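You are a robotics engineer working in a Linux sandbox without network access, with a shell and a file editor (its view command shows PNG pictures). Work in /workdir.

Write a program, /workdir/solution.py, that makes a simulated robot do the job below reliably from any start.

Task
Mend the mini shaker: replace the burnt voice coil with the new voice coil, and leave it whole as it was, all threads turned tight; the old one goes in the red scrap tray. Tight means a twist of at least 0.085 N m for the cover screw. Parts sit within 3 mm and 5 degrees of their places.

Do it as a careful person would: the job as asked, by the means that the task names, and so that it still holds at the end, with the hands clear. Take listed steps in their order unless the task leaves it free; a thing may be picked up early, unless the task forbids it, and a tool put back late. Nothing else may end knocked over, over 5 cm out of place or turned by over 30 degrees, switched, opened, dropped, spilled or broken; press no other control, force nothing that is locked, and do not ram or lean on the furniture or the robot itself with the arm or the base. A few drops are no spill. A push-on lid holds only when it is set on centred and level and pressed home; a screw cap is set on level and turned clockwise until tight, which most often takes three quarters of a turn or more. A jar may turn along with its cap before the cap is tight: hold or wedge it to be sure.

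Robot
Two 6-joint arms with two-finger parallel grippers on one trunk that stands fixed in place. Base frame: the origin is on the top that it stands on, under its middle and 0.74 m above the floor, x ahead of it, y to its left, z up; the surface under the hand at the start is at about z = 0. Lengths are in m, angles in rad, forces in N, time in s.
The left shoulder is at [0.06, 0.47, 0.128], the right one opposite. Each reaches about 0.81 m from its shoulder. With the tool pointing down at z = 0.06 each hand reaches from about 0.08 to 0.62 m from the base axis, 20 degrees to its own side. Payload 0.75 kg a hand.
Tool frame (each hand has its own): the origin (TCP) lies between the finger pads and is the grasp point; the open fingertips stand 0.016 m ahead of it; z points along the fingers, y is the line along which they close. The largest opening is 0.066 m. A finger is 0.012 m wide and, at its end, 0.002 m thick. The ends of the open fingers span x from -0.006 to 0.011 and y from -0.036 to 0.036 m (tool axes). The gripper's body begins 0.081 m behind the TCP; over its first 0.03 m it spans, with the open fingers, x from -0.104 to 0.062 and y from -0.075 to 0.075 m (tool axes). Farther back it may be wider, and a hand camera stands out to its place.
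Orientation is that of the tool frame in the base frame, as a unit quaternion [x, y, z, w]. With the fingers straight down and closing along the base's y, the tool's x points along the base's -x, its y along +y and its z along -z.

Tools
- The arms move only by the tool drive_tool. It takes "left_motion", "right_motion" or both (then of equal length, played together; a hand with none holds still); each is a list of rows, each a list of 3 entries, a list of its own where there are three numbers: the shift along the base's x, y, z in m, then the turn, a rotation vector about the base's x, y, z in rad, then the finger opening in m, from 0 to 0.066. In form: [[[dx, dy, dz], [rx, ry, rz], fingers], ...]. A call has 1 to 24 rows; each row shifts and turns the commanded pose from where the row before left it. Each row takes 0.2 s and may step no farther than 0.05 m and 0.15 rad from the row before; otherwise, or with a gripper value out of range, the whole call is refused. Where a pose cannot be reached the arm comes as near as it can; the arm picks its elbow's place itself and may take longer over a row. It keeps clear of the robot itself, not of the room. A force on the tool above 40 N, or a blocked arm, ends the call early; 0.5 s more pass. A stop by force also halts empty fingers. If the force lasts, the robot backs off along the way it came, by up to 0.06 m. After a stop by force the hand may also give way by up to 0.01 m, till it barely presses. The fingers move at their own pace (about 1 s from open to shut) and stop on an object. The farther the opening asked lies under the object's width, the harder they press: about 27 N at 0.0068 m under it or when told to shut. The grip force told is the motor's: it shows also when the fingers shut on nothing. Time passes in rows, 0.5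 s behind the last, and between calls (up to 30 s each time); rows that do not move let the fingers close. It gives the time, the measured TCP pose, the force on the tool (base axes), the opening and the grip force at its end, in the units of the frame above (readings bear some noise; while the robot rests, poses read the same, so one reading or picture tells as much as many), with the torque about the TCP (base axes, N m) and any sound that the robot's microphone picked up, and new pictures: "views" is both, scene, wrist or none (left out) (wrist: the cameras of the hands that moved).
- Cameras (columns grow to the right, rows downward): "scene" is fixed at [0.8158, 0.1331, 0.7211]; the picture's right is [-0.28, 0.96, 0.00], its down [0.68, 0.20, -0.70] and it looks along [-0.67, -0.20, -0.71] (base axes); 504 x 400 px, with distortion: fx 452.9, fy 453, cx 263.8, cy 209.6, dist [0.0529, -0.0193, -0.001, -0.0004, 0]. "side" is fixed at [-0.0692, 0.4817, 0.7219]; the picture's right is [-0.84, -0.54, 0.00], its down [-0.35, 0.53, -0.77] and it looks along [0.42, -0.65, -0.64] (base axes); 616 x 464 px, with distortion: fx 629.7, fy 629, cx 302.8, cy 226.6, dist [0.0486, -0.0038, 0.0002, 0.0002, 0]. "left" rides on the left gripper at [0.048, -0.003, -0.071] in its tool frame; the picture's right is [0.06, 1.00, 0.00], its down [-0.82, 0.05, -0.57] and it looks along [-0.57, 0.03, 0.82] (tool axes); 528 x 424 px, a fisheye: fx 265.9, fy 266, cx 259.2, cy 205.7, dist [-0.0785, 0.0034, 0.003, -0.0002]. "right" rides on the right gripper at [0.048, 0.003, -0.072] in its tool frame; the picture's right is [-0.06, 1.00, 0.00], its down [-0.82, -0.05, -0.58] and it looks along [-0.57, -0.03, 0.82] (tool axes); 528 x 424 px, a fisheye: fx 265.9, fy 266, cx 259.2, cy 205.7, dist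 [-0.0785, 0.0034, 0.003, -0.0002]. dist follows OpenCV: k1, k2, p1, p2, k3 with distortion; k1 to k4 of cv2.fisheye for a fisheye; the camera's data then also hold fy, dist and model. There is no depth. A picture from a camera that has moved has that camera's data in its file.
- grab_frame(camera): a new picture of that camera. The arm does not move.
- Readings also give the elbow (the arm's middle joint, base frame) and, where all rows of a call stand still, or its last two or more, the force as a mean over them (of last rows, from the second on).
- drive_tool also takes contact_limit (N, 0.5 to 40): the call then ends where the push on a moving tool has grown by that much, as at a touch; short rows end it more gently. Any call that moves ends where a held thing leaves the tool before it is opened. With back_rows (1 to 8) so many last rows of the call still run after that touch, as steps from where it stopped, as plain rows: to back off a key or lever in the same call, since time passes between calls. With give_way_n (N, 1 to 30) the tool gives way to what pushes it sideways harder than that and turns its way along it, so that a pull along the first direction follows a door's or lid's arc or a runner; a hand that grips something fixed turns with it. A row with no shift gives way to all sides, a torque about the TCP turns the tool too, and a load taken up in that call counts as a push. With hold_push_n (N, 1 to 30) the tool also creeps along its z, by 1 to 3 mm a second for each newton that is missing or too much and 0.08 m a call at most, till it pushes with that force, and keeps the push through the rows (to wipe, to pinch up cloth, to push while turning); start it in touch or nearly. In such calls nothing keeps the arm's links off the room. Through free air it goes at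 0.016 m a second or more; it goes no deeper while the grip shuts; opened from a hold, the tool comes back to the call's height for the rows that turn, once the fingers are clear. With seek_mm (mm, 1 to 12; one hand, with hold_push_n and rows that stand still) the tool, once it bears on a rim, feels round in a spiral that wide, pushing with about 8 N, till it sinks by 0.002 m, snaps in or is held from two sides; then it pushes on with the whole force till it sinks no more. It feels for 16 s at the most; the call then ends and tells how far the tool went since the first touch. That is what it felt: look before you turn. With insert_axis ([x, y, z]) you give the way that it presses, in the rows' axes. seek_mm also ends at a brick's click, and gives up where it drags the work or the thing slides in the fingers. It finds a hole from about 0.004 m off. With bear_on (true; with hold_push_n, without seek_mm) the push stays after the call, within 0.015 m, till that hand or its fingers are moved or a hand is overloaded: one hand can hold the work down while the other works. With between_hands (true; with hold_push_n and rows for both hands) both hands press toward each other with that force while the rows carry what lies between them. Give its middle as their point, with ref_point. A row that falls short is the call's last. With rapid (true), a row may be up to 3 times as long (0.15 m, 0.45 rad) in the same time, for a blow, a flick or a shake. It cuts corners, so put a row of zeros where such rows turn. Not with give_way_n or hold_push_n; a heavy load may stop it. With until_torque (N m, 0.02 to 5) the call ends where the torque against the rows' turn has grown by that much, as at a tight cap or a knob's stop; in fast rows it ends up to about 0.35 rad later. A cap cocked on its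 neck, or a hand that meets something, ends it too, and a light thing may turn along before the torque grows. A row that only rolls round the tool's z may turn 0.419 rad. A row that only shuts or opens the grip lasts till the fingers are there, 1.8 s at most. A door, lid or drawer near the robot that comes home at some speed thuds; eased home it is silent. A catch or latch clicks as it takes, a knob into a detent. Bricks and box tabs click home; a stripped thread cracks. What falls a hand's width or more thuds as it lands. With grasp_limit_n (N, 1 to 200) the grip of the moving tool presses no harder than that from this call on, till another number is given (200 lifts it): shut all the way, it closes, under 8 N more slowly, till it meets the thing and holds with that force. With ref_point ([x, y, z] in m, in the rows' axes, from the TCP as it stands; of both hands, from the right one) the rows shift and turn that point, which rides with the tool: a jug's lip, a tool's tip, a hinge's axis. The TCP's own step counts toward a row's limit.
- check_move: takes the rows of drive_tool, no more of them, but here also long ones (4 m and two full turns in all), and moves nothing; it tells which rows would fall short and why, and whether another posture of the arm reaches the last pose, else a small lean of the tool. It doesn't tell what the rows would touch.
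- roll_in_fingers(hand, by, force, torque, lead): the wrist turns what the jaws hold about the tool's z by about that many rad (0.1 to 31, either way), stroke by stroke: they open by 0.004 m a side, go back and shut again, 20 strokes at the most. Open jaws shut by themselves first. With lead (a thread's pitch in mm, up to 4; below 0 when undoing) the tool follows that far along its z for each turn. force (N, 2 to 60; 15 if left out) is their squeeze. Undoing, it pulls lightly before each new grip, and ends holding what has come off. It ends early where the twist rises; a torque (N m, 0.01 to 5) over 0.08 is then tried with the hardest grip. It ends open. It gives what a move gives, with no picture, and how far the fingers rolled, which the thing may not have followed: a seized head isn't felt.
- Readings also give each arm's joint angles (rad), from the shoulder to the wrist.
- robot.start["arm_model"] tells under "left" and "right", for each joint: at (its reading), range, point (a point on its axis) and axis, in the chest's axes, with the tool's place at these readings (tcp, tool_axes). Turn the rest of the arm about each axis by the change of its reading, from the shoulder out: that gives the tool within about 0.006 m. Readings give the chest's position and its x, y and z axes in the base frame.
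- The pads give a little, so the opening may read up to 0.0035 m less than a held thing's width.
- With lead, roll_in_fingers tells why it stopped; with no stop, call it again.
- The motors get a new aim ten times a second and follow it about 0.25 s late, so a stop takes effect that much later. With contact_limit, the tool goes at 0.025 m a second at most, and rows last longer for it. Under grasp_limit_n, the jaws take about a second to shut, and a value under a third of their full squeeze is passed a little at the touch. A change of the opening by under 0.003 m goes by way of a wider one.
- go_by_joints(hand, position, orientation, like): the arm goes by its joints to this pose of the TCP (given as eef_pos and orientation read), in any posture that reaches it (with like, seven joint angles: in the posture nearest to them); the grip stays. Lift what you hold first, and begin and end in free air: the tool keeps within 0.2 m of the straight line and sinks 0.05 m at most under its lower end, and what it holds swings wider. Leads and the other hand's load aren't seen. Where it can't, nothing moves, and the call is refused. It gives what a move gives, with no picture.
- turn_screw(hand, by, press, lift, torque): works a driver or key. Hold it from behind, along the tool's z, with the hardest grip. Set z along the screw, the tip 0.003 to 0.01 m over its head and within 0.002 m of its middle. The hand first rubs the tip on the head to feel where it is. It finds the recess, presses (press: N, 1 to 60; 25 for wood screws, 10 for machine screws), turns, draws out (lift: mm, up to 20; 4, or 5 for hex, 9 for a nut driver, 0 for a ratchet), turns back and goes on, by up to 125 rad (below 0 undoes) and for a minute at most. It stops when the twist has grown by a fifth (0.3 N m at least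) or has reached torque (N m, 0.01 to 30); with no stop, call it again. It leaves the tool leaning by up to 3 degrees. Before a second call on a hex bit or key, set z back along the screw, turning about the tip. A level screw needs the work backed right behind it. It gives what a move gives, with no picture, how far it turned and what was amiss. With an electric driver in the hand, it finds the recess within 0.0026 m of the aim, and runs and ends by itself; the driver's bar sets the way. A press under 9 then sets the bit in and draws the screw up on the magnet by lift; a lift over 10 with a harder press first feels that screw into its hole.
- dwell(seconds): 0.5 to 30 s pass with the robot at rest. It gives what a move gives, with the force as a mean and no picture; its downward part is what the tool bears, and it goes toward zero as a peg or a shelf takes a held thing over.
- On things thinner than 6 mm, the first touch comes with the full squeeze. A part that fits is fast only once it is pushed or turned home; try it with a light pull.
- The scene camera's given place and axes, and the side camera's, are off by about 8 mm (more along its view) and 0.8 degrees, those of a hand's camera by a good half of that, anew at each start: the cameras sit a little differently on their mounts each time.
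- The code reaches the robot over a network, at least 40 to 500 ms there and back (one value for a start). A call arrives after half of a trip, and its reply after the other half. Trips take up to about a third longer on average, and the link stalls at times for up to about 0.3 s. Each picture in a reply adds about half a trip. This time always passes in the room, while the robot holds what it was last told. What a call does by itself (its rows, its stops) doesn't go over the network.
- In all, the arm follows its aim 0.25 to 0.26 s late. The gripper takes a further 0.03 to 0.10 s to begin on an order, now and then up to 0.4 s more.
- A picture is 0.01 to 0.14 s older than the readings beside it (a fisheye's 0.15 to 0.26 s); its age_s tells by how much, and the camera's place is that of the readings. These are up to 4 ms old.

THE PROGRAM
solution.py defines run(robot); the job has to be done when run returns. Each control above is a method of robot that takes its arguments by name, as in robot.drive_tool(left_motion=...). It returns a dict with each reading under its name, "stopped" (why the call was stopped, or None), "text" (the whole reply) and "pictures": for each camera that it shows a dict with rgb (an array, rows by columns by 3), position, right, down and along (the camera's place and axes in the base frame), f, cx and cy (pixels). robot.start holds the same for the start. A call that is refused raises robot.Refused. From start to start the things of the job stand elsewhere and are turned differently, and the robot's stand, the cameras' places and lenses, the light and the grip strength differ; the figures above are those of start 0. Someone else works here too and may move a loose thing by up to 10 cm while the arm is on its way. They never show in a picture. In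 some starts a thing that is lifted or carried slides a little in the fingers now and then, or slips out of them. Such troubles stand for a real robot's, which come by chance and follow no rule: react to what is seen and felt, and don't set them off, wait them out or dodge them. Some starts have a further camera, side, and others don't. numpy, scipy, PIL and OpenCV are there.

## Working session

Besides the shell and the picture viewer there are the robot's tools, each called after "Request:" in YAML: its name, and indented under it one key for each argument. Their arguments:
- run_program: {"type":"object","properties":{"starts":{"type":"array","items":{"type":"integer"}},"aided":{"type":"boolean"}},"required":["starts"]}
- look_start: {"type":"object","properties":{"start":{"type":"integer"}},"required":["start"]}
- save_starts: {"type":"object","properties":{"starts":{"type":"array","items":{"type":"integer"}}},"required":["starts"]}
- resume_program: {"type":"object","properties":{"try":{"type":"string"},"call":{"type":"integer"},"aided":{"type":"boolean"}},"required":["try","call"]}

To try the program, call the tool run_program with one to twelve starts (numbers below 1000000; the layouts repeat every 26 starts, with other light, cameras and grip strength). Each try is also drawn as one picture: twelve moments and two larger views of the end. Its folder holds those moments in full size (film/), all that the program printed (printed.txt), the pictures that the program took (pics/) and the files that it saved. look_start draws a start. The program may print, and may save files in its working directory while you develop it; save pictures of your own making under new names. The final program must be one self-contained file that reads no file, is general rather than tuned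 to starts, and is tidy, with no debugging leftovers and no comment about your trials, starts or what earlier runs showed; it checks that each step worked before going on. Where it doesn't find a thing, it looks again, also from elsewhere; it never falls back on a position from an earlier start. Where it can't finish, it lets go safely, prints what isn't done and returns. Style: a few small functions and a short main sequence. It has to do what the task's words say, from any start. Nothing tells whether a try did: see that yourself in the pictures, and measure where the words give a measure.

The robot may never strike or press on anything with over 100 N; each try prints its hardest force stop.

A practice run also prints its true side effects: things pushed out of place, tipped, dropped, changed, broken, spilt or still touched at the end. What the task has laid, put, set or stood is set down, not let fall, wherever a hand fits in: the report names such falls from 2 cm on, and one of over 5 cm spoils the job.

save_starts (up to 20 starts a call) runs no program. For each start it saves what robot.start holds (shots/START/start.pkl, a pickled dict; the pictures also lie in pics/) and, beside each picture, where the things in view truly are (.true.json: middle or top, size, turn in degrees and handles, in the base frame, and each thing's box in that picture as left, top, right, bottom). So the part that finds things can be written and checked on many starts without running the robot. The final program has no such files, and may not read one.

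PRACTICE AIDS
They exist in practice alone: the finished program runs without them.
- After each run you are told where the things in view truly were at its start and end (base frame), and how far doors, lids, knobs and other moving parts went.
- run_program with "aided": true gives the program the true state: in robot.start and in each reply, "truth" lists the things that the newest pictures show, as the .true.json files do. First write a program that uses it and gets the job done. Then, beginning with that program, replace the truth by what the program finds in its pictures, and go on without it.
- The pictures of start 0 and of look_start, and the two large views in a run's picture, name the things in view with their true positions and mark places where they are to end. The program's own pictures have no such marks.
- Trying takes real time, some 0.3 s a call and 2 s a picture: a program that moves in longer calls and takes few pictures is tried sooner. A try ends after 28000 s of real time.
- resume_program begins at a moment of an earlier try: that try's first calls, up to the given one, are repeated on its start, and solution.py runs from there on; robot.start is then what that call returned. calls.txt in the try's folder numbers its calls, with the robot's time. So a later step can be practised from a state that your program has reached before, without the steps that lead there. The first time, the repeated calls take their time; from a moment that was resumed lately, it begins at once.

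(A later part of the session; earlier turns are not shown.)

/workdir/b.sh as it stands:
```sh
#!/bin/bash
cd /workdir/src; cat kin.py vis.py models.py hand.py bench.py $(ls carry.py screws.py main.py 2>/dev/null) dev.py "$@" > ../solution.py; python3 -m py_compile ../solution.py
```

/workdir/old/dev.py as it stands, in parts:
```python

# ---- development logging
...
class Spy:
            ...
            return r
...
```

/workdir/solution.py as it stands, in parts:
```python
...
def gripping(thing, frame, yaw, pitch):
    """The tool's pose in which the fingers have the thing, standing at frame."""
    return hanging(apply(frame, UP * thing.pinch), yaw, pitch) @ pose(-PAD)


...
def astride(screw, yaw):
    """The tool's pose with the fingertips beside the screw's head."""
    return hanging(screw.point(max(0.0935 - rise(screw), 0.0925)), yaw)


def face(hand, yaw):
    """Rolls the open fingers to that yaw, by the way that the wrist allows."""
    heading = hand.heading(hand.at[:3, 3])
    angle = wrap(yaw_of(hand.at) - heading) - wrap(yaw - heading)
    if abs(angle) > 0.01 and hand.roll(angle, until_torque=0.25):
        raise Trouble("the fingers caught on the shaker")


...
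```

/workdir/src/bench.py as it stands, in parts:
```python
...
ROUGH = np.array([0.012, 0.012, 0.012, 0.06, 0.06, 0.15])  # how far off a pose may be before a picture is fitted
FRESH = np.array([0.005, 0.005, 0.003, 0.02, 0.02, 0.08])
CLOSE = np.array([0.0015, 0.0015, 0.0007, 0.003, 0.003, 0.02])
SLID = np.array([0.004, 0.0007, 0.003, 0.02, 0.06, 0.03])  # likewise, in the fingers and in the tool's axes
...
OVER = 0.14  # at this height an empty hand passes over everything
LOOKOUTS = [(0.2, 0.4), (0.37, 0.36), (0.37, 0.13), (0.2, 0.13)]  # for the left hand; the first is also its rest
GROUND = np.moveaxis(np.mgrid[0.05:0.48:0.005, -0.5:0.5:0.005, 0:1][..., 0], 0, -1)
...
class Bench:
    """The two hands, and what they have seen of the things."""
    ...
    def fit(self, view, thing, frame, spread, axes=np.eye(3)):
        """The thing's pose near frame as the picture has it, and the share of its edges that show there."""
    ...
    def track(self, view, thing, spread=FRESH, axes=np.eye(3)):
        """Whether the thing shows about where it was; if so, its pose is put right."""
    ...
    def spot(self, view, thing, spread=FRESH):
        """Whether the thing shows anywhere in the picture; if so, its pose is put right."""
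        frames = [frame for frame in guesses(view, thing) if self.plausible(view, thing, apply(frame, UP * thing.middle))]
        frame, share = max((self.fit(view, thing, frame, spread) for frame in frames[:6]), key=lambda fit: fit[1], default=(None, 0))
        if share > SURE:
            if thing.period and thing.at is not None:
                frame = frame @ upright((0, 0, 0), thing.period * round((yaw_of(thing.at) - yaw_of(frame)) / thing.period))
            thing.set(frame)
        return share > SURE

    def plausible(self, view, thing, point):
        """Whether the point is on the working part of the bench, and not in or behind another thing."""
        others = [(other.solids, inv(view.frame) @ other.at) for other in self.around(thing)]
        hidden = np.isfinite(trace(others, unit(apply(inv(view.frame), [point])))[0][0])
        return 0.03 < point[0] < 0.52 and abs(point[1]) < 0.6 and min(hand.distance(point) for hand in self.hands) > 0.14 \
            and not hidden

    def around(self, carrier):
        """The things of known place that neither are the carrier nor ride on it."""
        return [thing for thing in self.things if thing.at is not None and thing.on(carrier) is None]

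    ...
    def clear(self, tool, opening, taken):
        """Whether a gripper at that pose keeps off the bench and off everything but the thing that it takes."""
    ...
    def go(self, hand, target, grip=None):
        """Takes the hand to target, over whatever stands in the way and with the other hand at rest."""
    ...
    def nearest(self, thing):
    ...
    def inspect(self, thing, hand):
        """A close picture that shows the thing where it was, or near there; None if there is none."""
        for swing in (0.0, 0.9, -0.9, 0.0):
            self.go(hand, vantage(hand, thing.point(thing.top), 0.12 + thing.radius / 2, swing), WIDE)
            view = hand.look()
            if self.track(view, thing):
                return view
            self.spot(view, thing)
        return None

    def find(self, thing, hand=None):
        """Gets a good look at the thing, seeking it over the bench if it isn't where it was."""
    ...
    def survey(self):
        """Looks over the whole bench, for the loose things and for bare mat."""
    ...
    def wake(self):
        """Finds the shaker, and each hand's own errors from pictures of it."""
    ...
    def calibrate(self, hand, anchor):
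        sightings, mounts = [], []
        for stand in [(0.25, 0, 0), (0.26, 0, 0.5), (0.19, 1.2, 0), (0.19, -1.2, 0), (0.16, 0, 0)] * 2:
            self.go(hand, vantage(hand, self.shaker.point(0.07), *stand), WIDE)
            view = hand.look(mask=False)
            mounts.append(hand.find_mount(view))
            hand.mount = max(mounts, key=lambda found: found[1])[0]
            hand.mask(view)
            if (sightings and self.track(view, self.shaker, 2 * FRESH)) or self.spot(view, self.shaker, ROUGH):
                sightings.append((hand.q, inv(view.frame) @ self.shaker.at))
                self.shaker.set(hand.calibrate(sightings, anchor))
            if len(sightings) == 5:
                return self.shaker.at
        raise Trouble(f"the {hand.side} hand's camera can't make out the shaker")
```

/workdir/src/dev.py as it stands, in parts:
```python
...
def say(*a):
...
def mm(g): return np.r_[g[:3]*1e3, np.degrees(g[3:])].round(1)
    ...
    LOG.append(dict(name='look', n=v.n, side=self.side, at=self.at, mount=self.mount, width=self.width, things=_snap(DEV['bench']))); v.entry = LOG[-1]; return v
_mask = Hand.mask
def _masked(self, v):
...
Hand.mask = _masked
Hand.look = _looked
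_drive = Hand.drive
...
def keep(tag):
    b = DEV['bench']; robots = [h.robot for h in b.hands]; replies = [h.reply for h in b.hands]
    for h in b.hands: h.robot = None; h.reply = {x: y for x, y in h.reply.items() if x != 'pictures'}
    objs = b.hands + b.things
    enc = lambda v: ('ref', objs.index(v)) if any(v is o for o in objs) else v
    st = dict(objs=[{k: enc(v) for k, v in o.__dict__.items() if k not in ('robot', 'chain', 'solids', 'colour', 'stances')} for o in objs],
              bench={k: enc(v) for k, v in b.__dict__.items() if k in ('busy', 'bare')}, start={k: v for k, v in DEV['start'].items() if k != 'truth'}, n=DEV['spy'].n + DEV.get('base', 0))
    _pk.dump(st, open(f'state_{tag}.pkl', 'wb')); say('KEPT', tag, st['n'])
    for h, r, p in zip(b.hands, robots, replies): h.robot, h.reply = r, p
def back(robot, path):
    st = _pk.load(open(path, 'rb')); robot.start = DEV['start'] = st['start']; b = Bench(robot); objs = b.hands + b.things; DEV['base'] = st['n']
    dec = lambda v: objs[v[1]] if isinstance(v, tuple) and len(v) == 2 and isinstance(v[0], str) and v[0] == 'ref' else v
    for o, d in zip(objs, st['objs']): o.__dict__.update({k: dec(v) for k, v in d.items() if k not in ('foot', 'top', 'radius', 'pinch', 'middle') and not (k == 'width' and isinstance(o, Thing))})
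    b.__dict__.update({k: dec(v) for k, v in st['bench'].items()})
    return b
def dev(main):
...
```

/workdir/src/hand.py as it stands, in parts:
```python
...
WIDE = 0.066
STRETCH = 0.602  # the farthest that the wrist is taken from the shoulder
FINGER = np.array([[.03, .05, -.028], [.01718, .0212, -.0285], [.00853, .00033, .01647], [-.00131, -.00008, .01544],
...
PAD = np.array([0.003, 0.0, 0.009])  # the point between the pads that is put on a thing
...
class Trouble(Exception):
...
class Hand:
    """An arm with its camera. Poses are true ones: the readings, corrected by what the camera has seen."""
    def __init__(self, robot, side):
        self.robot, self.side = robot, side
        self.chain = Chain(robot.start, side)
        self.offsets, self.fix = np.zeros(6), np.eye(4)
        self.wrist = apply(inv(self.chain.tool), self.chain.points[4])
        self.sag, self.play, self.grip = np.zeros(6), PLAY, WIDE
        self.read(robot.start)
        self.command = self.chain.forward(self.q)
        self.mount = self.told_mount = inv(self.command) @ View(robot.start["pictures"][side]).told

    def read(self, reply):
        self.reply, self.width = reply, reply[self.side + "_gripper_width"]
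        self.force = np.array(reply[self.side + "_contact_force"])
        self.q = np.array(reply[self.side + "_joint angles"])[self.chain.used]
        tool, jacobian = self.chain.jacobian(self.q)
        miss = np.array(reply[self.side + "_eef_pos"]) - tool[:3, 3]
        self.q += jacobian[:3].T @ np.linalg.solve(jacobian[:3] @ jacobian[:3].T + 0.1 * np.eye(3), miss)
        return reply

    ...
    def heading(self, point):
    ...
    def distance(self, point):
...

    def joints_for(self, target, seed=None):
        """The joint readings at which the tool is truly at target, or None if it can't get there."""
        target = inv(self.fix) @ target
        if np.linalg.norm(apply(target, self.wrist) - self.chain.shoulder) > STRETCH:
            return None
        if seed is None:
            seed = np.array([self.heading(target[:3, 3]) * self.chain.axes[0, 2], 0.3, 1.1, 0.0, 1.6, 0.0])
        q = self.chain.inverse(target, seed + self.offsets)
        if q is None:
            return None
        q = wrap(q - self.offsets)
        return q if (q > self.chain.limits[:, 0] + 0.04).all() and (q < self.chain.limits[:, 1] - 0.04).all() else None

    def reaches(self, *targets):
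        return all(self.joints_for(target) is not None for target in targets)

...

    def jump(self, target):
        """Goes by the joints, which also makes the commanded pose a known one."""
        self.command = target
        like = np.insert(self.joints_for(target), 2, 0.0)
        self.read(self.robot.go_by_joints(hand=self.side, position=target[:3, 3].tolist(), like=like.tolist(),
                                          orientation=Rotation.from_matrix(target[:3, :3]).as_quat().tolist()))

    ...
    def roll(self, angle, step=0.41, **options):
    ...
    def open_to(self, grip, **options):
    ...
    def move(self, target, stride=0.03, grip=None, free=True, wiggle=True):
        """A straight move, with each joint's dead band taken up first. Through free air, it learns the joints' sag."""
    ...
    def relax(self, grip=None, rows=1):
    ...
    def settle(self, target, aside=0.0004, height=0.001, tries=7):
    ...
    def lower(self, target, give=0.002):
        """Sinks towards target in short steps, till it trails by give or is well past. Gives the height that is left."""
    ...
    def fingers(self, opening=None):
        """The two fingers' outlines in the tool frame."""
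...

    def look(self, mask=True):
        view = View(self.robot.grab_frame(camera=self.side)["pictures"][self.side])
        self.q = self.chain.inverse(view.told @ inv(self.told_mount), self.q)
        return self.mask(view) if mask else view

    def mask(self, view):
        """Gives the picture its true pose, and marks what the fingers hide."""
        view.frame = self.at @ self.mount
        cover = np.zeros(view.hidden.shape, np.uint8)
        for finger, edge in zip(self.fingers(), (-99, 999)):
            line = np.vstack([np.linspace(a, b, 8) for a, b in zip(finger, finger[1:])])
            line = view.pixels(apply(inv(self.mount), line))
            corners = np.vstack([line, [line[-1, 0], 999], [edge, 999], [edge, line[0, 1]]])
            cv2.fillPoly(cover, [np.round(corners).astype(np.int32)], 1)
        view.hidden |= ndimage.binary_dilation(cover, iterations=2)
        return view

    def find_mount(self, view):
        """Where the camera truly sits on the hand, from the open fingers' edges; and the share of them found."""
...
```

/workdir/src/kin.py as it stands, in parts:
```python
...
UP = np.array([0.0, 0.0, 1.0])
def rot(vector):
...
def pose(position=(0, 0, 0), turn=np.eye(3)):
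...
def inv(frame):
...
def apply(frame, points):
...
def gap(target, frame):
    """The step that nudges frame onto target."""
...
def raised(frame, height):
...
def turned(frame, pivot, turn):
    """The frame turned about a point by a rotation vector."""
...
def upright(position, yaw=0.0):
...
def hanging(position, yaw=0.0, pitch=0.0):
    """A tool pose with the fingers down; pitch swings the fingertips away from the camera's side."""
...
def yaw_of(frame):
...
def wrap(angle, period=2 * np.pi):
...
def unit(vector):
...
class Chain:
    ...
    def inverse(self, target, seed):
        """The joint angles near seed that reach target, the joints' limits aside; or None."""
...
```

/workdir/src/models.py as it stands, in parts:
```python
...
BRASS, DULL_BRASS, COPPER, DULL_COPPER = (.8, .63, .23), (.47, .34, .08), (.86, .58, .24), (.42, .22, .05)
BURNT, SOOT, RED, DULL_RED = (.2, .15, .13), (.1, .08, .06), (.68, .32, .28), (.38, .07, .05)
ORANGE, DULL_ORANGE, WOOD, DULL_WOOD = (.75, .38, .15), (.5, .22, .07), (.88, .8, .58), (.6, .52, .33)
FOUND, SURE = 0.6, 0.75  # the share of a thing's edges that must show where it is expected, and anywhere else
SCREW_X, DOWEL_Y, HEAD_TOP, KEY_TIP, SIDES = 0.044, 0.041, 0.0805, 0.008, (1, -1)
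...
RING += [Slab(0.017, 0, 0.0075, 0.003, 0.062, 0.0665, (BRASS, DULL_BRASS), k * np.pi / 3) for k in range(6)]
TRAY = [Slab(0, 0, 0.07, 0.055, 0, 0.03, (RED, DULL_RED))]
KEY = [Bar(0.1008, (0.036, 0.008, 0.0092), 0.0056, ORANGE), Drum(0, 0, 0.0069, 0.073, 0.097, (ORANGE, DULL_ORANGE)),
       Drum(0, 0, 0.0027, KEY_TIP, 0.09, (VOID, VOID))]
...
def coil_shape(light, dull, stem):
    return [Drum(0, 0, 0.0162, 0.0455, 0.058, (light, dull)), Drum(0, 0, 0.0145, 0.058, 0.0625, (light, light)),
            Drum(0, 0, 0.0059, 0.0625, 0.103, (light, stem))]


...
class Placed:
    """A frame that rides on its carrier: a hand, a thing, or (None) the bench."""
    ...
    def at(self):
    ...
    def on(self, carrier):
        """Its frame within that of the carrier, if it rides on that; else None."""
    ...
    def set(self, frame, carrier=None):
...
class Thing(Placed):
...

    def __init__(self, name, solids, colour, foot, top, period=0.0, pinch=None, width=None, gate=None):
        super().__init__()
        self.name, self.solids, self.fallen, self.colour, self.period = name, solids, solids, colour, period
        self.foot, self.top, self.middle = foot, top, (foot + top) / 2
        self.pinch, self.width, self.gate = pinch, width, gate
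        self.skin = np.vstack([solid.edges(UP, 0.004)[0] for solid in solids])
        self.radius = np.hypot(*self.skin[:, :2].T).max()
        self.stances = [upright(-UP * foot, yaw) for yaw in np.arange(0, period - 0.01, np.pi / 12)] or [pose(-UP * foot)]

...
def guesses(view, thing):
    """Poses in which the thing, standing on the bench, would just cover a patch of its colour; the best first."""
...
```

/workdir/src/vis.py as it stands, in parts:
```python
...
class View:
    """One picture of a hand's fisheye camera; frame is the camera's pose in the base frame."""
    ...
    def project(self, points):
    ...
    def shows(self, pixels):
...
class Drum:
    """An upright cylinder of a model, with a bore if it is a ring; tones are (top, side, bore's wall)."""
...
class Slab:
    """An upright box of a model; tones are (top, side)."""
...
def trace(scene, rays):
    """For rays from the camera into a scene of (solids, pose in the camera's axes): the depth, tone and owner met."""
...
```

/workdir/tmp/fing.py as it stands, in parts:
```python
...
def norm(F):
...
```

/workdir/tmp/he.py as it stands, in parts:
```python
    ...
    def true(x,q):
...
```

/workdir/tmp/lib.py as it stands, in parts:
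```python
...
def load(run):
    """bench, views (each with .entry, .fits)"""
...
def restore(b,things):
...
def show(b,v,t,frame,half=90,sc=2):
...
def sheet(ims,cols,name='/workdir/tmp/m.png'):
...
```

View /workdir/tmp/m.png

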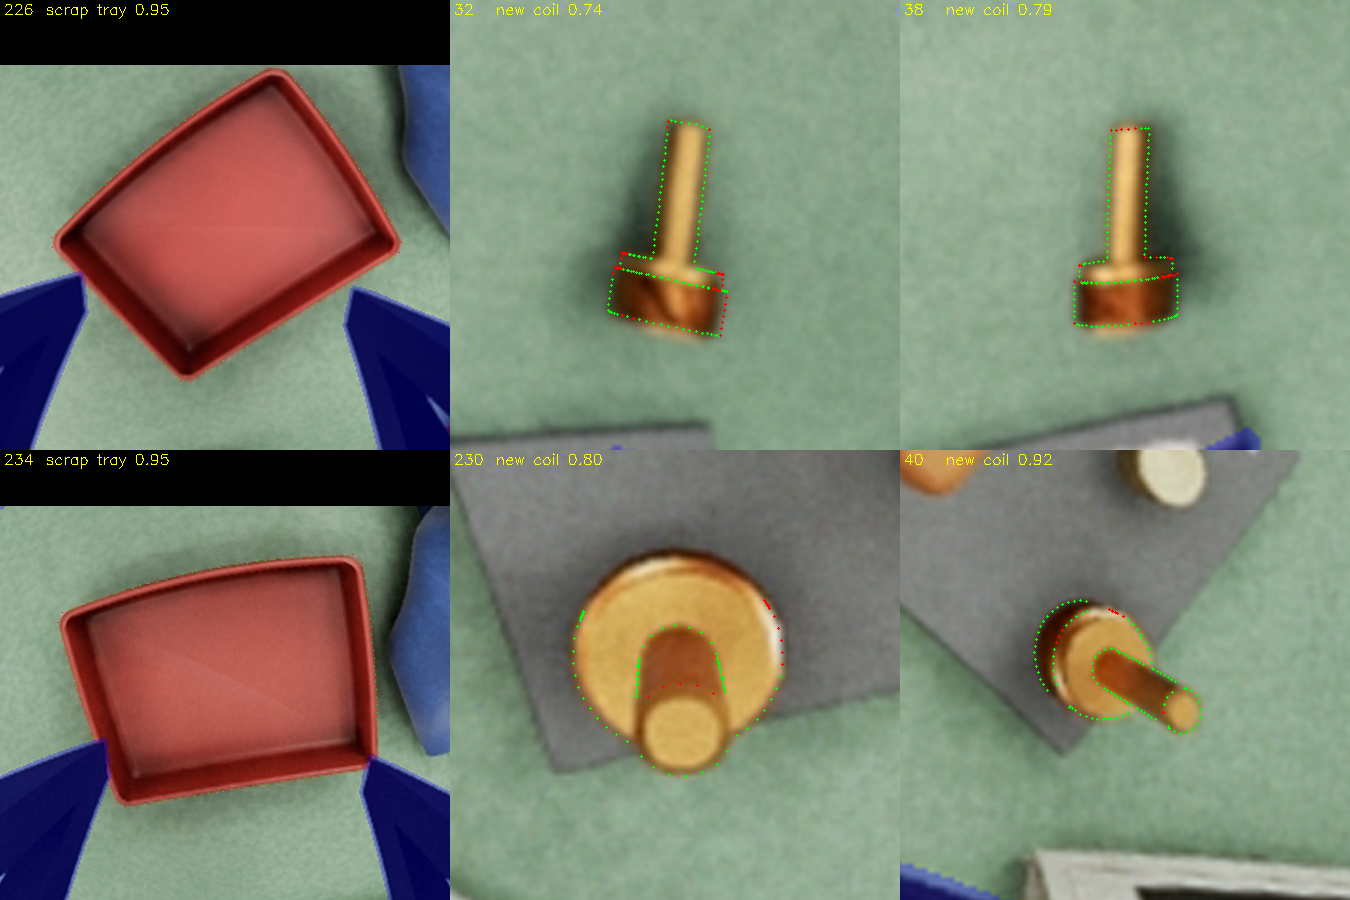

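```bash
cd /workdir && python3 - <<'E'
p='src/models.py'; s=open(p).read()
s=s.replace('''TRAY = [Slab(0, 0, 0.07, 0.055, 0, 0.03, (RED, DULL_RED))]
''','''TRAY = [Slab(0, 0, 0.069, 0.054, 0, 0.004, (RED, RED))]
TRAY += [Slab(s * 0.0675, 0, 0.0025, 0.055, 0, 0.03, (RED, RED)) for s in SIDES]
TRAY += [Slab(0, s * 0.0525, 0.07, 0.0025, 0, 0.03, (RED, RED)) for s in SIDES]
''').replace("RED, DULL_RED = (.2, .15, .13), (.1, .08, .06), (.68, .32, .28), (.38, .07, .05)","RED = (.2, .15, .13), (.1, .08, .06), (.62, .26, .22)")
s=s.replace("Drum(0, 0, 0.0145, 0.058, 0.0625, (light, light))","Drum(0, 0, 0.0145, 0.043, 0.0625, (light, light))")
open(p,'w').write(s)

p='src/hand.py'; s=open(p).read()
old=s[s.index("    def look("):s.index("        view.frame = self.at @ self.mount")]
new='''    def look(self):
        view = View(self.robot.grab_frame(camera=self.side)["pictures"][self.side])
        self.q = self.chain.inverse(view.told @ inv(self.told_mount), self.q)
        if self.mounts is not None:
            self.mounts.append(self.find_mount(view))
            self.mount = max(self.mounts, key=lambda found: found[1])[0]
        return self.mask(view)

    def mask(self, view):
        """Gives the picture its true pose, and marks what the fingers hide."""
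'''
s=s.replace(old,new)
s=s.replace('''View(robot.start["pictures"][side]).told
''','''View(robot.start["pictures"][side]).told
        self.mounts = []  # what each picture says of the mount, until the hand is calibrated
''')
s=s.replace("STRETCH = 0.602  # the farthest that the wrist is taken from the shoulder","FIRM, STRETCH = 0.565, 0.602  # how far the wrist is taken from the shoulder for fine work, and at most")
old=s[s.index("    def reaches("):s.index("    def jump(")]
new='''    def reaches(self, *targets, stretch=STRETCH):
        return all(self.joints_for(target, stretch=stretch) is not None for target in targets)

    def leaning(self, target, pivot=None, stretch=STRETCH):
        """Target, leant outward about pivot as little as the arm needs to get there; None if that is too much."""
        pivot = target[:3, 3] if pivot is None else pivot
        axis = rot(UP * self.heading(pivot)) @ [0, -1, 0]
        leant = (turned(target, pivot, axis * lean) for lean in np.arange(0, 0.8, 0.025))
        return next((frame for frame in leant if self.reaches(raised(frame, 0.004), frame, stretch=stretch)), None)

'''
s=s.replace(old,new)
s=s.replace("def joints_for(self, target, seed=None):","def joints_for(self, target, seed=None, stretch=STRETCH):").replace("self.chain.shoulder) > STRETCH:","self.chain.shoulder) > stretch:")
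open(p,'w').write(s)

p='src/bench.py'; s=open(p).read()
s=s.replace("[(0.2, 0.4), (0.37, 0.36), (0.37, 0.13), (0.2, 0.13)]","[(0.2, 0.4), (0.2, 0.13), (0.29, 0.1), (0.37, 0.13), (0.36, 0.34)]")
s=s.replace('''        sightings, mounts = [], []
''','''        sightings = []
''').replace('''            view = hand.look(mask=False)
            mounts.append(hand.find_mount(view))
            hand.mount = max(mounts, key=lambda found: found[1])[0]
            hand.mask(view)
''','''            view = hand.look()
''').replace('''            if len(sightings) == 5:
''','''            if len(sightings) == 5:
                hand.mounts = None
''')
s=s.replace('''        frame, share = max((self.fit(view, thing, frame, spread) for frame in frames[:6]), key=lambda fit: fit[1], default=(None, 0))
''','''        frame, share = max((self.fit(view, thing, frame, spread) for frame in frames[:6]), key=lambda fit: fit[1], default=(None, 0))
        if share > FOUND / 2:
            frame, share = self.fit(view, thing, frame, spread)
''')
open(p,'w').write(s)
p='src/dev.py'; s=open(p).read()
a=s.index("_mask = Hand.mask"); b=s.index("Hand.look = _looked"); s=s[:a]+s[b:]
open(p,'w').write(s)
E
cat > tmp/truths.py <<'E'
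def truths(s):
    T={}
    for f in glob.glob(f'/workdir/shots/{s%26}/pics/*.true.json'):
        d=json.load(open(f))
        for t in (d if isinstance(d,list) else d.get('things',[])):
            if 'centre' in t: T[t['name']]=t
    return T
E
cat > tmp/det2.py <<'E'
exec(open('/workdir/tmp/lib.py').read()); exec(open('/workdir/tmp/truths.py').read())
I=int(sys.argv[1]); name={4:'new voice coil',5:'red scrap tray',6:'t-handle hex key'}[I]
for run in sum((sorted(glob.glob('/workdir/runs/'+p)) for p in sys.argv[2:]),[]):
    b,V=load(run); c=np.array(truths(int(run.split('start')[-1]))[name]['centre']); t=b.things[I]; good=[]; bad=[]; seen=set()
    for v in V[7:]:
        key=tuple((v.frame[:3,3]*50).round())
        if v.entry['width']<.06 or key in seen: continue
        seen.add(key); restore(b,v.entry['things']); t.local=None
        F=[f for f in guesses(v,t) if b.plausible(v,t,apply(f,UP*t.middle))]
        for lst,near in ((good,True),(bad,False)):
            R=[b.fit(v,t,f,FRESH) for f in [f for f in F if (np.hypot(*(apply(f,UP*t.middle)-c)[:2])<.035)==near][:6]]
            if R: f,s=b.fit(v,t,max(R,key=lambda r:r[1])[0],FRESH); lst.append('%d:%.2f%s'%(v.n,s,'L'*int(f[2,2]<.5)))
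    print(run.split('/')[-1],'true',*good,'| false',*bad)
E
python3 tmp/det2.py 4 '025*' 026_start2 026_start11 026_start21 & python3 tmp/det2.py 5 '025*' 026_start11 > tmp/o5.txt; wait; cat tmp/o5.txt
```

```text
025_start2 true 22:0.76L 25:0.74L 30:0.86L 34:0.71L 36:0.85L 45:0.84L 51:0.62L 55:0.71L | false 30:0.31L 32:0.30L 36:0.27L
025_start3 true 20:0.17L 22:0.69L 24:0.73L 27:0.86L 29:0.76L 32:0.45L 36:0.81L 39:0.45L 41:0.46L 46:0.32L 48:0.80L 50:0.71L 65:0.67L 69:0.77L 73:0.78L 78:0.25L 85:0.75L 101:0.65L 105:0.35 | false 20:0.46L 29:0.29L 32:0.50L 41:0.49L 44:0.29L 50:0.24L 57:0.45L 65:0.31L
025_start5 true 24:0.96 27:0.62 35:0.88 40:0.96 42:0.93 44:1.00 49:0.95L 51:0.98 75:0.94 88:0.73L 140:1.00 | false 38:0.28L 70:0.28L
025_start8 true 20:0.85 22:0.84 24:0.94 29:0.91 34:0.86 36:0.93 45:0.97L 50:0.98 53:0.93 58:0.79 72:0.81 81:1.00L | false 20:0.35L 53:0.22L
026_start2 true 24:0.69L 27:0.77L 32:0.77L 36:0.70L 38:0.83L 47:0.82L 208:0.81L | false 32:0.22L 34:0.32L 38:0.29L 208:0.29L
026_start11 true 19:1.00 24:0.98 40:0.92 42:0.81 44:0.96 51:1.00 130:1.00 227:1.00 230:0.80 239:0.81 | false 19:0.88L 22:0.35L 29:0.21L 36:0.19L 44:0.50L 51:0.25 130:0.71L 239:0.98L
026_start21 true 29:0.80 34:0.96 36:0.75 38:0.75 40:0.97 49:0.92L | false 34:0.28L 36:0.26L
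025_start2 true 41:0.95 43:0.93 51:0.98 60:0.89 64:0.89 68:0.87 73:0.95 80:0.89 86:0.89 90:0.89 | false
025_start3 true 22:0.96 24:0.94 36:0.46 50:0.97 53:0.82 59:0.93 69:0.98 85:0.96 109:0.90 | false
025_start5 true 42:0.81 49:0.96 51:0.94 53:0.38 80:0.89 84:0.89 88:0.87 100:0.89 113:0.39 116:0.88 120:0.94 | false 53:0.43 113:0.54
025_start8 true 24:0.91 27:0.94 38:0.97 41:0.82 47:0.94 58:0.89 62:0.91 66:0.89 69:0.80 72:0.89 90:0.91 | false
026_start11 true 19:0.97 27:0.93 34:0.95 47:0.79 49:0.88 51:0.97 53:0.78 234:0.90 237:0.88 239:0.93 | false 27:0.34
```

```bash
cd /workdir && cat > tmp/a.py <<'E'
exec(open('/workdir/tmp/lib.py').read())
ims=[]
for run,ns in (('026_start11',(19,239,130)),('025_start3',(32,41,69,85)),('025_start8',(81,))):
    b,V=load(run)
    for n in ns:
        v=[v for v in V if v.n==n][0]; restore(b,v.entry['things']); t=b.new_coil; t.local=None
        F=[f for f in guesses(v,t) if b.plausible(v,t,apply(f,UP*t.middle)) and f[2,2]<.5]
        f,s=max((b.fit(v,t,f,FRESH) for f in F[:12]),key=lambda r:r[1]); print(n,s,apply(f,UP*t.middle),f[2,2])
        ims.append(show(b,v,t,f,60,3))
sheet(ims,4)
E
python3 tmp/a.py
```

```text
19 0.875 [ 0.49 -0.26  0.02] -0.25424138550451325
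239 0.8444444444444444 [ 0.39 -0.24  0.  ] -0.009525190793112434
130 0.6792452830188679 [ 0.4  -0.22  0.01] -0.0125064402776862
32 0.44545454545454544 [ 0.34 -0.21  0.01] -0.32936214705204947
41 0.3793103448275862 [ 0.31 -0.23  0.01] -0.010302031958799772
69 0.7681159420289855 [ 0.31 -0.18  0.01] -0.028481049135187505
85 0.7671232876712328 [ 0.31 -0.18  0.01] 0.005390659591038334
81 1.0 [ 0.34 -0.29  0.02] -0.2829874868945772
```

View /workdir/tmp/m.png

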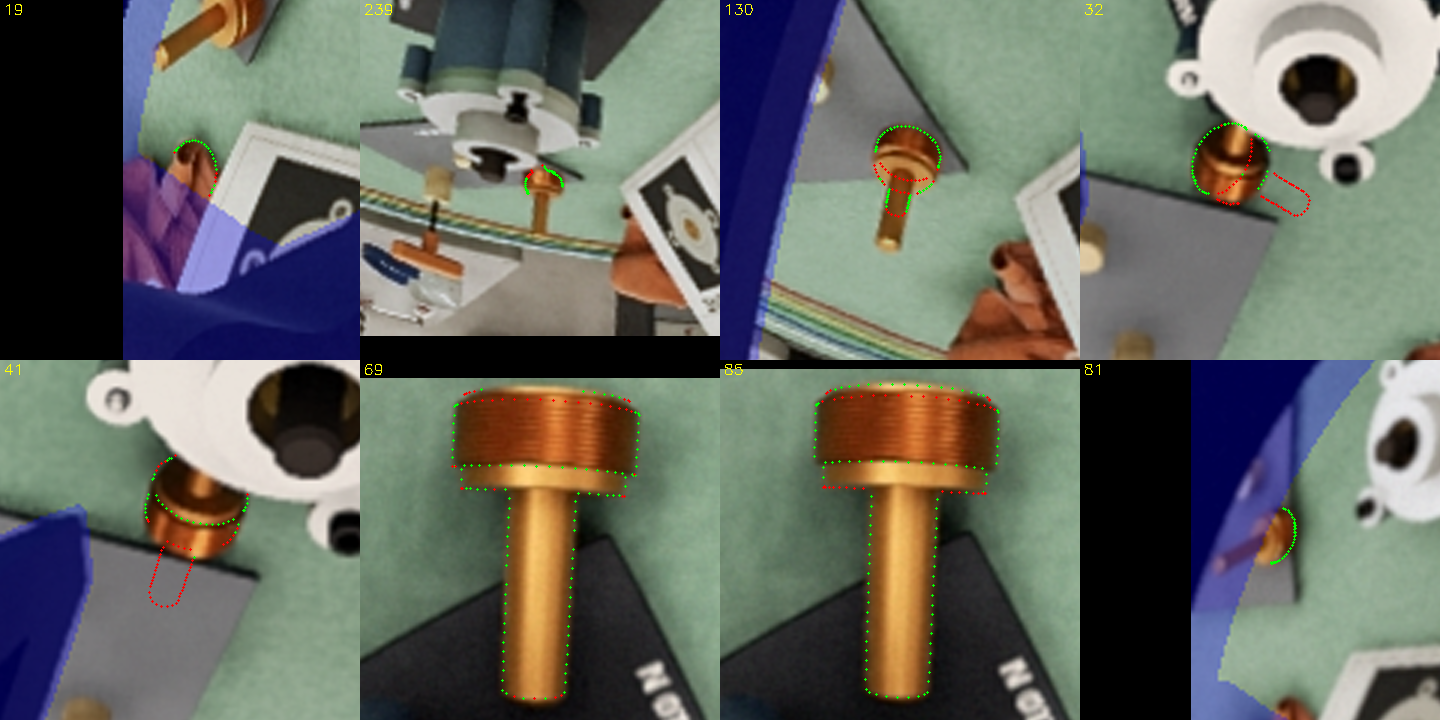

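```bash
cd /workdir && python3 - <<'E'
p='src/bench.py'; s=open(p).read()
old=s[s.index('    def plausible('):s.index('    def around(')]
new='''    def plausible(self, view, thing, frame):
        """Whether the thing, at frame, would be on the working part of the bench and in plain view."""
        point, others = apply(frame, UP * thing.middle), [(other.solids, inv(view.frame) @ other.at) for other in self.around(thing)]
        return 0.03 < point[0] < 0.52 and abs(point[1]) < 0.6 and min(hand.distance(point) for hand in self.hands) > 0.14 \\
            and unit(view.frame[:3, 3] - point)[2] > 0.6 and view.shows(view.project(apply(frame, thing.skin))).mean() > 0.75 \\
            and np.isinf(trace(others, unit(apply(inv(view.frame), [point])))[0][0])

'''
s=s.replace(old,new).replace("self.plausible(view, thing, apply(frame, UP * thing.middle))]","self.plausible(view, thing, frame)]")
s=s.replace("FRESH = np.array([0.005, 0.005, 0.003,","FRESH = np.array([0.005, 0.005, 0.005,")
open(p,'w').write(s)
p='src/models.py'; s=open(p).read(); s=s.replace("FOUND, SURE = 0.6, 0.75","FOUND, SURE = 0.6, 0.7"); open(p,'w').write(s)
p='src/hand.py'; s=open(p).read()
s=s.replace('''        self.force = np.array(reply[self.side + "_contact_force"])
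''','''        self.twist = reply[self.side + "_wrist_torque"][2]
''')
open(p,'w').write(s)
E
sed -i 's/b.plausible(v,t,apply(f,UP\*t.middle))/b.plausible(v,t,f)/' tmp/det2.py
cat > src/carry.py <<'E'


# ---------------------------------------------------------------- carrying

LIFT, HOVER = 0.052, 0.035  # straight up by these, any part is clear of its seat, and the fingers of any part
SWINGS = np.array([0.0, 0.5, -0.5, 1.0, -1.0, 1.6, -1.6, 2.2, -2.2, 2.8, -2.8])
SPIRAL = [np.zeros(3)] * 2 + [rot(UP * 2.4 * k) @ [0.0005 * np.sqrt(k), 0, 0] for k in range(2, 10)]


def gripping(thing, frame, yaw, pitch):
    """The tool's pose in which the fingers have the thing, standing at frame."""
    return hanging(apply(frame, UP * thing.pinch), yaw, pitch) @ pose(-PAD)


def plan(bench, thing, goal, keep_yaw):
    """The hand, its yaw and pitch for taking the thing to goal, and by how much it turns on the way; or None."""
    def workable(frame, yaw):
        tool = gripping(thing, frame, yaw, pitch)
        return hand.reaches(raised(tool, LIFT)) and hand.reaches(tool, stretch=stretch) and bench.clear(tool, thing.opening, thing)

    for stretch, pitch in [(FIRM, pitch) for pitch in np.arange(5) / 10] + [(STRETCH, pitch) for pitch in np.arange(8) / 10]:
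        for hand in sorted(bench.hands, key=lambda hand: max(hand.distance(goal[:3, 3]), hand.distance(thing.point()))):
            begin, end = hand.heading(thing.point()), hand.heading(goal[:3, 3])
            turns = [yaw_of(goal) - yaw_of(thing.at)] if keep_yaw else end - begin + SWINGS
            for yaw in begin + SWINGS:
                for turn in turns if workable(thing.at, yaw) else ():
                    if workable(goal, yaw + turn):
                        return hand, yaw, pitch, turn
    return None


def check_hold(bench, hand):
    """Looks at how the held thing sits in the fingers. Gives that picture."""
    thing, view = bench.held(hand), hand.look()
    if hand.width < thing.width - 0.004 or not any(bench.track(view, thing, wider * SLID, hand.at[:3, :3]) for wider in (1, 3)):
        raise Trouble(f"the {thing.name} has slipped in the fingers")
    return view


def pick(bench, hand, thing, tool):
    """Takes the thing and lifts it clear; tool gives the hand's pose for wherever the thing is."""
    bench.go(hand, raised(tool(), HOVER), thing.opening)
    if not bench.track(hand.look(), thing.carrier or thing):
        raise Trouble(f"the {thing.name} has been moved")
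    hand.move(raised(tool(), 0.004), 0.01)
    hand.settle(tool(), 0.001, 0.0012)
    if abs(hand.open_to(0.0) - thing.width) > 0.003:
        raise Trouble(f"the fingers missed the {thing.name}")
    thing.set(thing.at, hand)
    thing.local[1, 3] -= apply(thing.local, UP * thing.pinch)[1]
    taken = hand.at
    hand.move(raised(taken, 0.02), 0.004, free=False, wiggle=False)
    hand.move(raised(taken, LIFT), 0.01)
    check_hold(bench, hand)


def sink(bench, thing, place):
    """Lowers the held thing onto its place. Where it is held up, it is lifted and tried a little aside."""
    hand, base, gate = thing.carrier, place.carrier, thing.gate if place.carrier in (bench.shaker, bench.holder) else 0.004
    aim = lambda height, aside=np.zeros(3): pose(aside + UP * height) @ place.at @ inv(thing.local)

    def look(spread):
        view = check_hold(bench, hand)
        if base and not bench.track(view, base, spread):
            raise Trouble(f"the {base.name} has been moved")

    bench.go(hand, aim(LIFT))
    look(FRESH)
    for aside in SPIRAL:
        hand.move(aim(gate + 0.007, aside), 0.01)
        look(CLOSE)
        hand.move(aim(gate + 0.003, aside), 0.01)
        hand.settle(aim(gate + 0.003, aside), 0.0005, 0.002)
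        hand.lower(aim(0, aside))
        hand.relax()
        look(CLOSE)
        miss = gap(thing.at, place.at)
        if miss[2] < (0.0025 if gate > 0.004 else 0.008):
            return
        gate = min(gate, miss[2] + 0.001)
    raise Trouble(f"the {thing.name} won't go into its place")


def release(bench, hand):
    """Lets go of what is held and draws the hand back."""
    thing = bench.held(hand)
    thing.set(thing.at)
    hand.relax(thing.opening)
    hand.move(raised(hand.at, HOVER), 0.01)


def put(bench, thing, place):
    hand = thing.carrier
    sink(bench, thing, place)
    release(bench, hand)
    if not sits(bench, hand.look(), thing, place):
        raise Trouble(f"the {thing.name} doesn't sit right")


def sits(bench, view, thing, place):
    """Whether the picture shows the thing in its place; if so, it rides on that from now on."""
    if not (bench.track(view, thing) and (place.carrier is None or bench.track(view, place.carrier))):
        return False
    miss = gap(thing.at @ pose(UP * thing.middle), place.at @ pose(UP * thing.middle))
    if place.carrier is bench.shaker:
        if np.linalg.norm(miss[:3]) > 0.003 or thing.tilt > 0.06 or (thing.period and abs(miss[5]) > 0.06):
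            return False
        thing.local, thing.carrier = place.local, place.carrier
    return np.linalg.norm(miss[:3]) < 0.02


def free_spots(bench, thing, hands):
    """Poses for the thing on bare mat, with room around them and within reach of all these hands; the nearest first."""
    away = lambda point: np.linalg.norm(GROUND[..., :2] - point[:2], axis=-1)
    room = ndimage.distance_transform_edt(bench.bare) * 0.005
    for other in bench.around(thing):
        room = np.minimum(room, away(other.point()) - other.radius - 0.02)
    cost = away(thing.point()) + 4 * np.maximum(thing.radius + 0.035 - room, 0)
    for hand in hands:
        cost += 3 * np.maximum(np.abs(away(hand.chain.shoulder) - 0.39) - 0.13, 0)
    cost[(room < thing.radius + 0.005) | (np.abs(GROUND[..., 0] - 0.28) > 0.14)] = np.inf
    while np.isfinite(cost).any():
        point = GROUND.reshape(-1, 3)[cost.argmin()]
        cost[away(point) < 0.04] = np.inf
        yield pose(point - UP * thing.foot)


def transfer(bench, thing, place, keep_yaw=False):
    """Takes the thing to its place with one hand. Gives False if neither hand can."""
    way = plan(bench, thing, place.at, keep_yaw)
    if way is None:
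        return False
    hand, yaw, pitch, turn = way
    place = Placed(place.local @ upright((0, 0, 0), yaw_of(thing.at) + turn - yaw_of(place.at)), place.carrier)
    for wanted in filter(None, (place.carrier, thing.carrier or thing)):
        bench.find(wanted, hand)
    pick(bench, hand, thing, lambda: gripping(thing, thing.at, yaw, pitch))
    put(bench, thing, place)
    return True


def park(bench, thing, hands=None):
    """Sets the thing aside on the mat."""
    if not any(transfer(bench, thing, Placed(spot)) for spot in free_spots(bench, thing, hands or bench.nearest(thing)[:1])):
        raise Trouble(f"there is no room for the {thing.name}")


def bring(bench, thing, base, height=0.0):
    """Puts the thing into its seat in the shaker, or into the tray; by way of the mat, if it has to change hands."""
    place = Placed(pose(UP * height), base)
    if not transfer(bench, thing, place, bool(thing.period)):
        park(bench, thing, bench.hands)
        if not transfer(bench, thing, place, bool(thing.period)):
            raise Trouble(f"the {base.name} is out of reach")
E
cat > src/screws.py <<'E'


# ---------------------------------------------------------------- the screws

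STROKE, STROKES, LEAD, LOOSE, ASTRIDE = 5.4, 16, 0.001, 0.005, 0.018
ALONG = np.array([0.0003, 0.0003, 0.003, 0.001, 0.001, 0.001])  # how far off a screw's pose may be
SWEEP, TIGHT = 0.8, 0.2


def rise(screw):
    return screw.local[2, 3]


def astride(hand, screw, yaw):
    """The tool's pose with the fingertips beside the screw's head."""
    tips = screw.point(0.0777 - rise(screw) / 2)
    return hand.leaning(hanging(tips, yaw) @ pose([-0.0012, 0, -0.016]), tips, FIRM)


def approach(bench, screw):
    hand = bench.nearest(screw)[0]
    bench.find(bench.shaker, hand)
    bench.go(hand, raised(astride(hand, screw, hand.heading(screw.point())), 0.015), ASTRIDE)
    hand.relax()
    return hand


def face(hand, swing):
    """Rolls the open fingers till they are turned by swing from the arm's heading."""
    angle = wrap(yaw_of(hand.at) - hand.heading(hand.at[:3, 3])) - swing
    if abs(angle) > 0.01 and hand.roll(angle, until_torque=0.25):
        raise Trouble("the fingers caught on the shaker")


def gauge(bench, hand, screw):
    """How far the screw stands out, as seen from over the middle of the shaker."""
    outward = np.arctan2(*(screw.point() - bench.shaker.point())[1::-1])
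    face(hand, np.clip(wrap(outward - hand.heading(screw.point())), -STROKE / 2, STROKE / 2))
    view = hand.look()
    if not bench.track(view, bench.shaker, np.array([1, 1, 0.2, 0.2, 0.2, 1]) * FRESH):
        raise Trouble("the shaker has been moved")
    fits = [bench.fit(view, screw, raised(screw.at, height - rise(screw)), ALONG) for height in (0.001, 0.003, 0.005)]
    frame, share = max(fits, key=lambda fit: fit[1])
    if share < FOUND:
        raise Trouble("a cover screw isn't in its hole")
    screw.local[2, 3] = (inv(bench.cover.at) @ frame)[2, 3]
    return rise(screw)


def stroke(hand, screw, angle):
    """Turns the screw with the fingertips. Gives whether they had it throughout."""
    face(hand, angle / 2)
    hand.settle(astride(hand, screw, hand.heading(screw.point()) + angle / 2), 0.0008, 0.0012 + max(rise(screw), 0) / 3)
    if 0.006 < hand.open_to(0.0) < 0.011:
        hand.roll(angle)
    held = 0.006 < hand.width < 0.011
    hand.open_to(ASTRIDE)
    return held


def undo(bench, screw):
    hand, spare = approach(bench, screw), 3
    for _ in range(STROKES):
        loose = gauge(bench, hand, screw) > LOOSE
        spare -= stroke(hand, screw, -STROKE) and loose
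        if not spare:
            return
    raise Trouble("a cover screw won't come undone")


def run_in(bench, screw):
    hand, before = approach(bench, screw), np.inf
    for _ in range(STROKES):
        height = gauge(bench, hand, screw)
        if height < 0.0002 or before - 0.00015 < height < 0.0008:
            return
        before = height if stroke(hand, screw, min(STROKE, 2 * np.pi * height / LEAD + 1)) else np.inf
    raise Trouble("a cover screw won't go in")


def over_head(hand, hold, screw, height, swing):
    """The tool's pose, with the key at hold in it, that has the key upright and its tip that high over the screw."""
    head = screw.point(HEAD_TOP)
    tool = pose(head + UP * (height - KEY_TIP)) @ inv(hold)
    return turned(tool, head, UP * (hand.heading(head) + swing - yaw_of(tool)))


def take_key(bench):
    """Takes the key, pitched so that its tip is in the camera's view and both screws are within reach."""
    key = bench.key
    bench.find(key)
    hand = bench.nearest(key)[0]
    yaw = lambda: hand.heading(key.point()) + wrap(yaw_of(key.at) - hand.heading(key.point()), np.pi)
    for stretch, pitch in [(stretch, pitch) for stretch in (FIRM, STRETCH) for pitch in np.arange(0.45, 0.8, 0.05)]:
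        hold = inv(gripping(key, key.at, yaw(), pitch)) @ key.at
        if hand.reaches(*(over_head(hand, hold, screw, 0.004, SWEEP) for screw in bench.screws), stretch=stretch):
            bench.holder.set(key.at)
            return pick(bench, hand, key, lambda: gripping(key, key.at, yaw(), pitch))
    raise Trouble("the screws are out of the key's reach")


def tighten(bench, screw):
    """Sets the key lightly on the head and swings it clockwise, till it has dropped in and the twist is there."""
    key, hand = bench.key, bench.key.carrier
    aim = lambda height, swing, aside=np.zeros(3): pose(aside) @ over_head(hand, key.local, screw, height, swing)
    tip = lambda: key.point(KEY_TIP)[2] - screw.point(HEAD_TOP)[2]
    bench.go(hand, aim(0.02, SWEEP))
    for aside in SPIRAL:
        for height, spread in ((0.012, FRESH), (0.004, CLOSE)):
            hand.move(aim(height, SWEEP, aside), 0.01)
            if not bench.track(check_hold(bench, hand), bench.shaker, spread):
                raise Trouble("the shaker has been moved")
        hand.settle(aim(0.002, SWEEP, aside), 0.0005, 0.0015)
        for swing in np.linspace(SWEEP, -SWEEP, 21):
            hand.move(aim(tip() - 0.0015, swing, aside), free=False, wiggle=False)
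            if hand.twist > TIGHT:
                break
        done = hand.twist > TIGHT and tip() < -0.002
        hand.move(aim(tip(), swing + 0.08), free=False, wiggle=False)
        hand.move(aim(0.012, swing + 0.08), 0.004, free=False)
        if done:
            return
    raise Trouble("the key won't take hold in a cover screw")
E
sed -i 's/        self.pinch, self.width, self.gate = pinch, width, gate/        self.pinch, self.width, self.opening, self.gate = pinch, width, width + 0.018, gate/; s/period=0.0, pinch=None, width=None, gate=None/period=0.0, pinch=0.0, width=0.0, gate=0.0/' src/models.py
sed -i "s/'solids', 'colour', 'stances')/'solids', 'fallen', 'skin', 'colour', 'stances')/; s/('foot', 'top', 'radius', 'pinch', 'middle')/('foot', 'top', 'radius', 'pinch', 'middle', 'gate', 'opening')/" src/dev.py
cat >> src/dev.py <<'E'
def _wrap(name):
    f = globals().get(name)
    if f is None: return
    def g(*a, **k):
        r = f(*a, **k); say(name, *[x.name for x in a if isinstance(x, Thing)], '->', r if name != 'plan' or r is None else (r[0].side, np.round(r[1:], 2))); return r
    globals()[name] = g
for _n in ('plan', 'gauge', 'sits', 'pick', 'sink', 'tighten'): _wrap(_n)
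_lower = Hand.lower
def _lowered(self, target, *a, **k):
    r = _lower(self, target, *a, **k); say('lowered, miss', mm(gap(self.at, target))); return r
Hand.lower = _lowered
E
cat > src/t2.py <<'E'
@dev
def run(robot):
    b = Bench(robot); b.wake(); b.survey(); keep('surveyed')
    for s in b.screws: undo(b, s)
    b.go(b.busy, raised(b.busy.at, .03)); keep('undone')
    park(b, b.cover); park(b, b.ring); keep('open')
    bring(b, b.old_coil, b.tray, .004 - .043); keep('empty')
    bring(b, b.new_coil, b.shaker); keep('coil')
    bring(b, b.ring, b.shaker); keep('ring')
    bring(b, b.cover, b.shaker); keep('closed')
    for s in b.screws: run_in(b, s)
    b.go(b.busy, raised(b.busy.at, .03)); keep('in')
E
./b.sh t2.py
```

```text
(no output)
```

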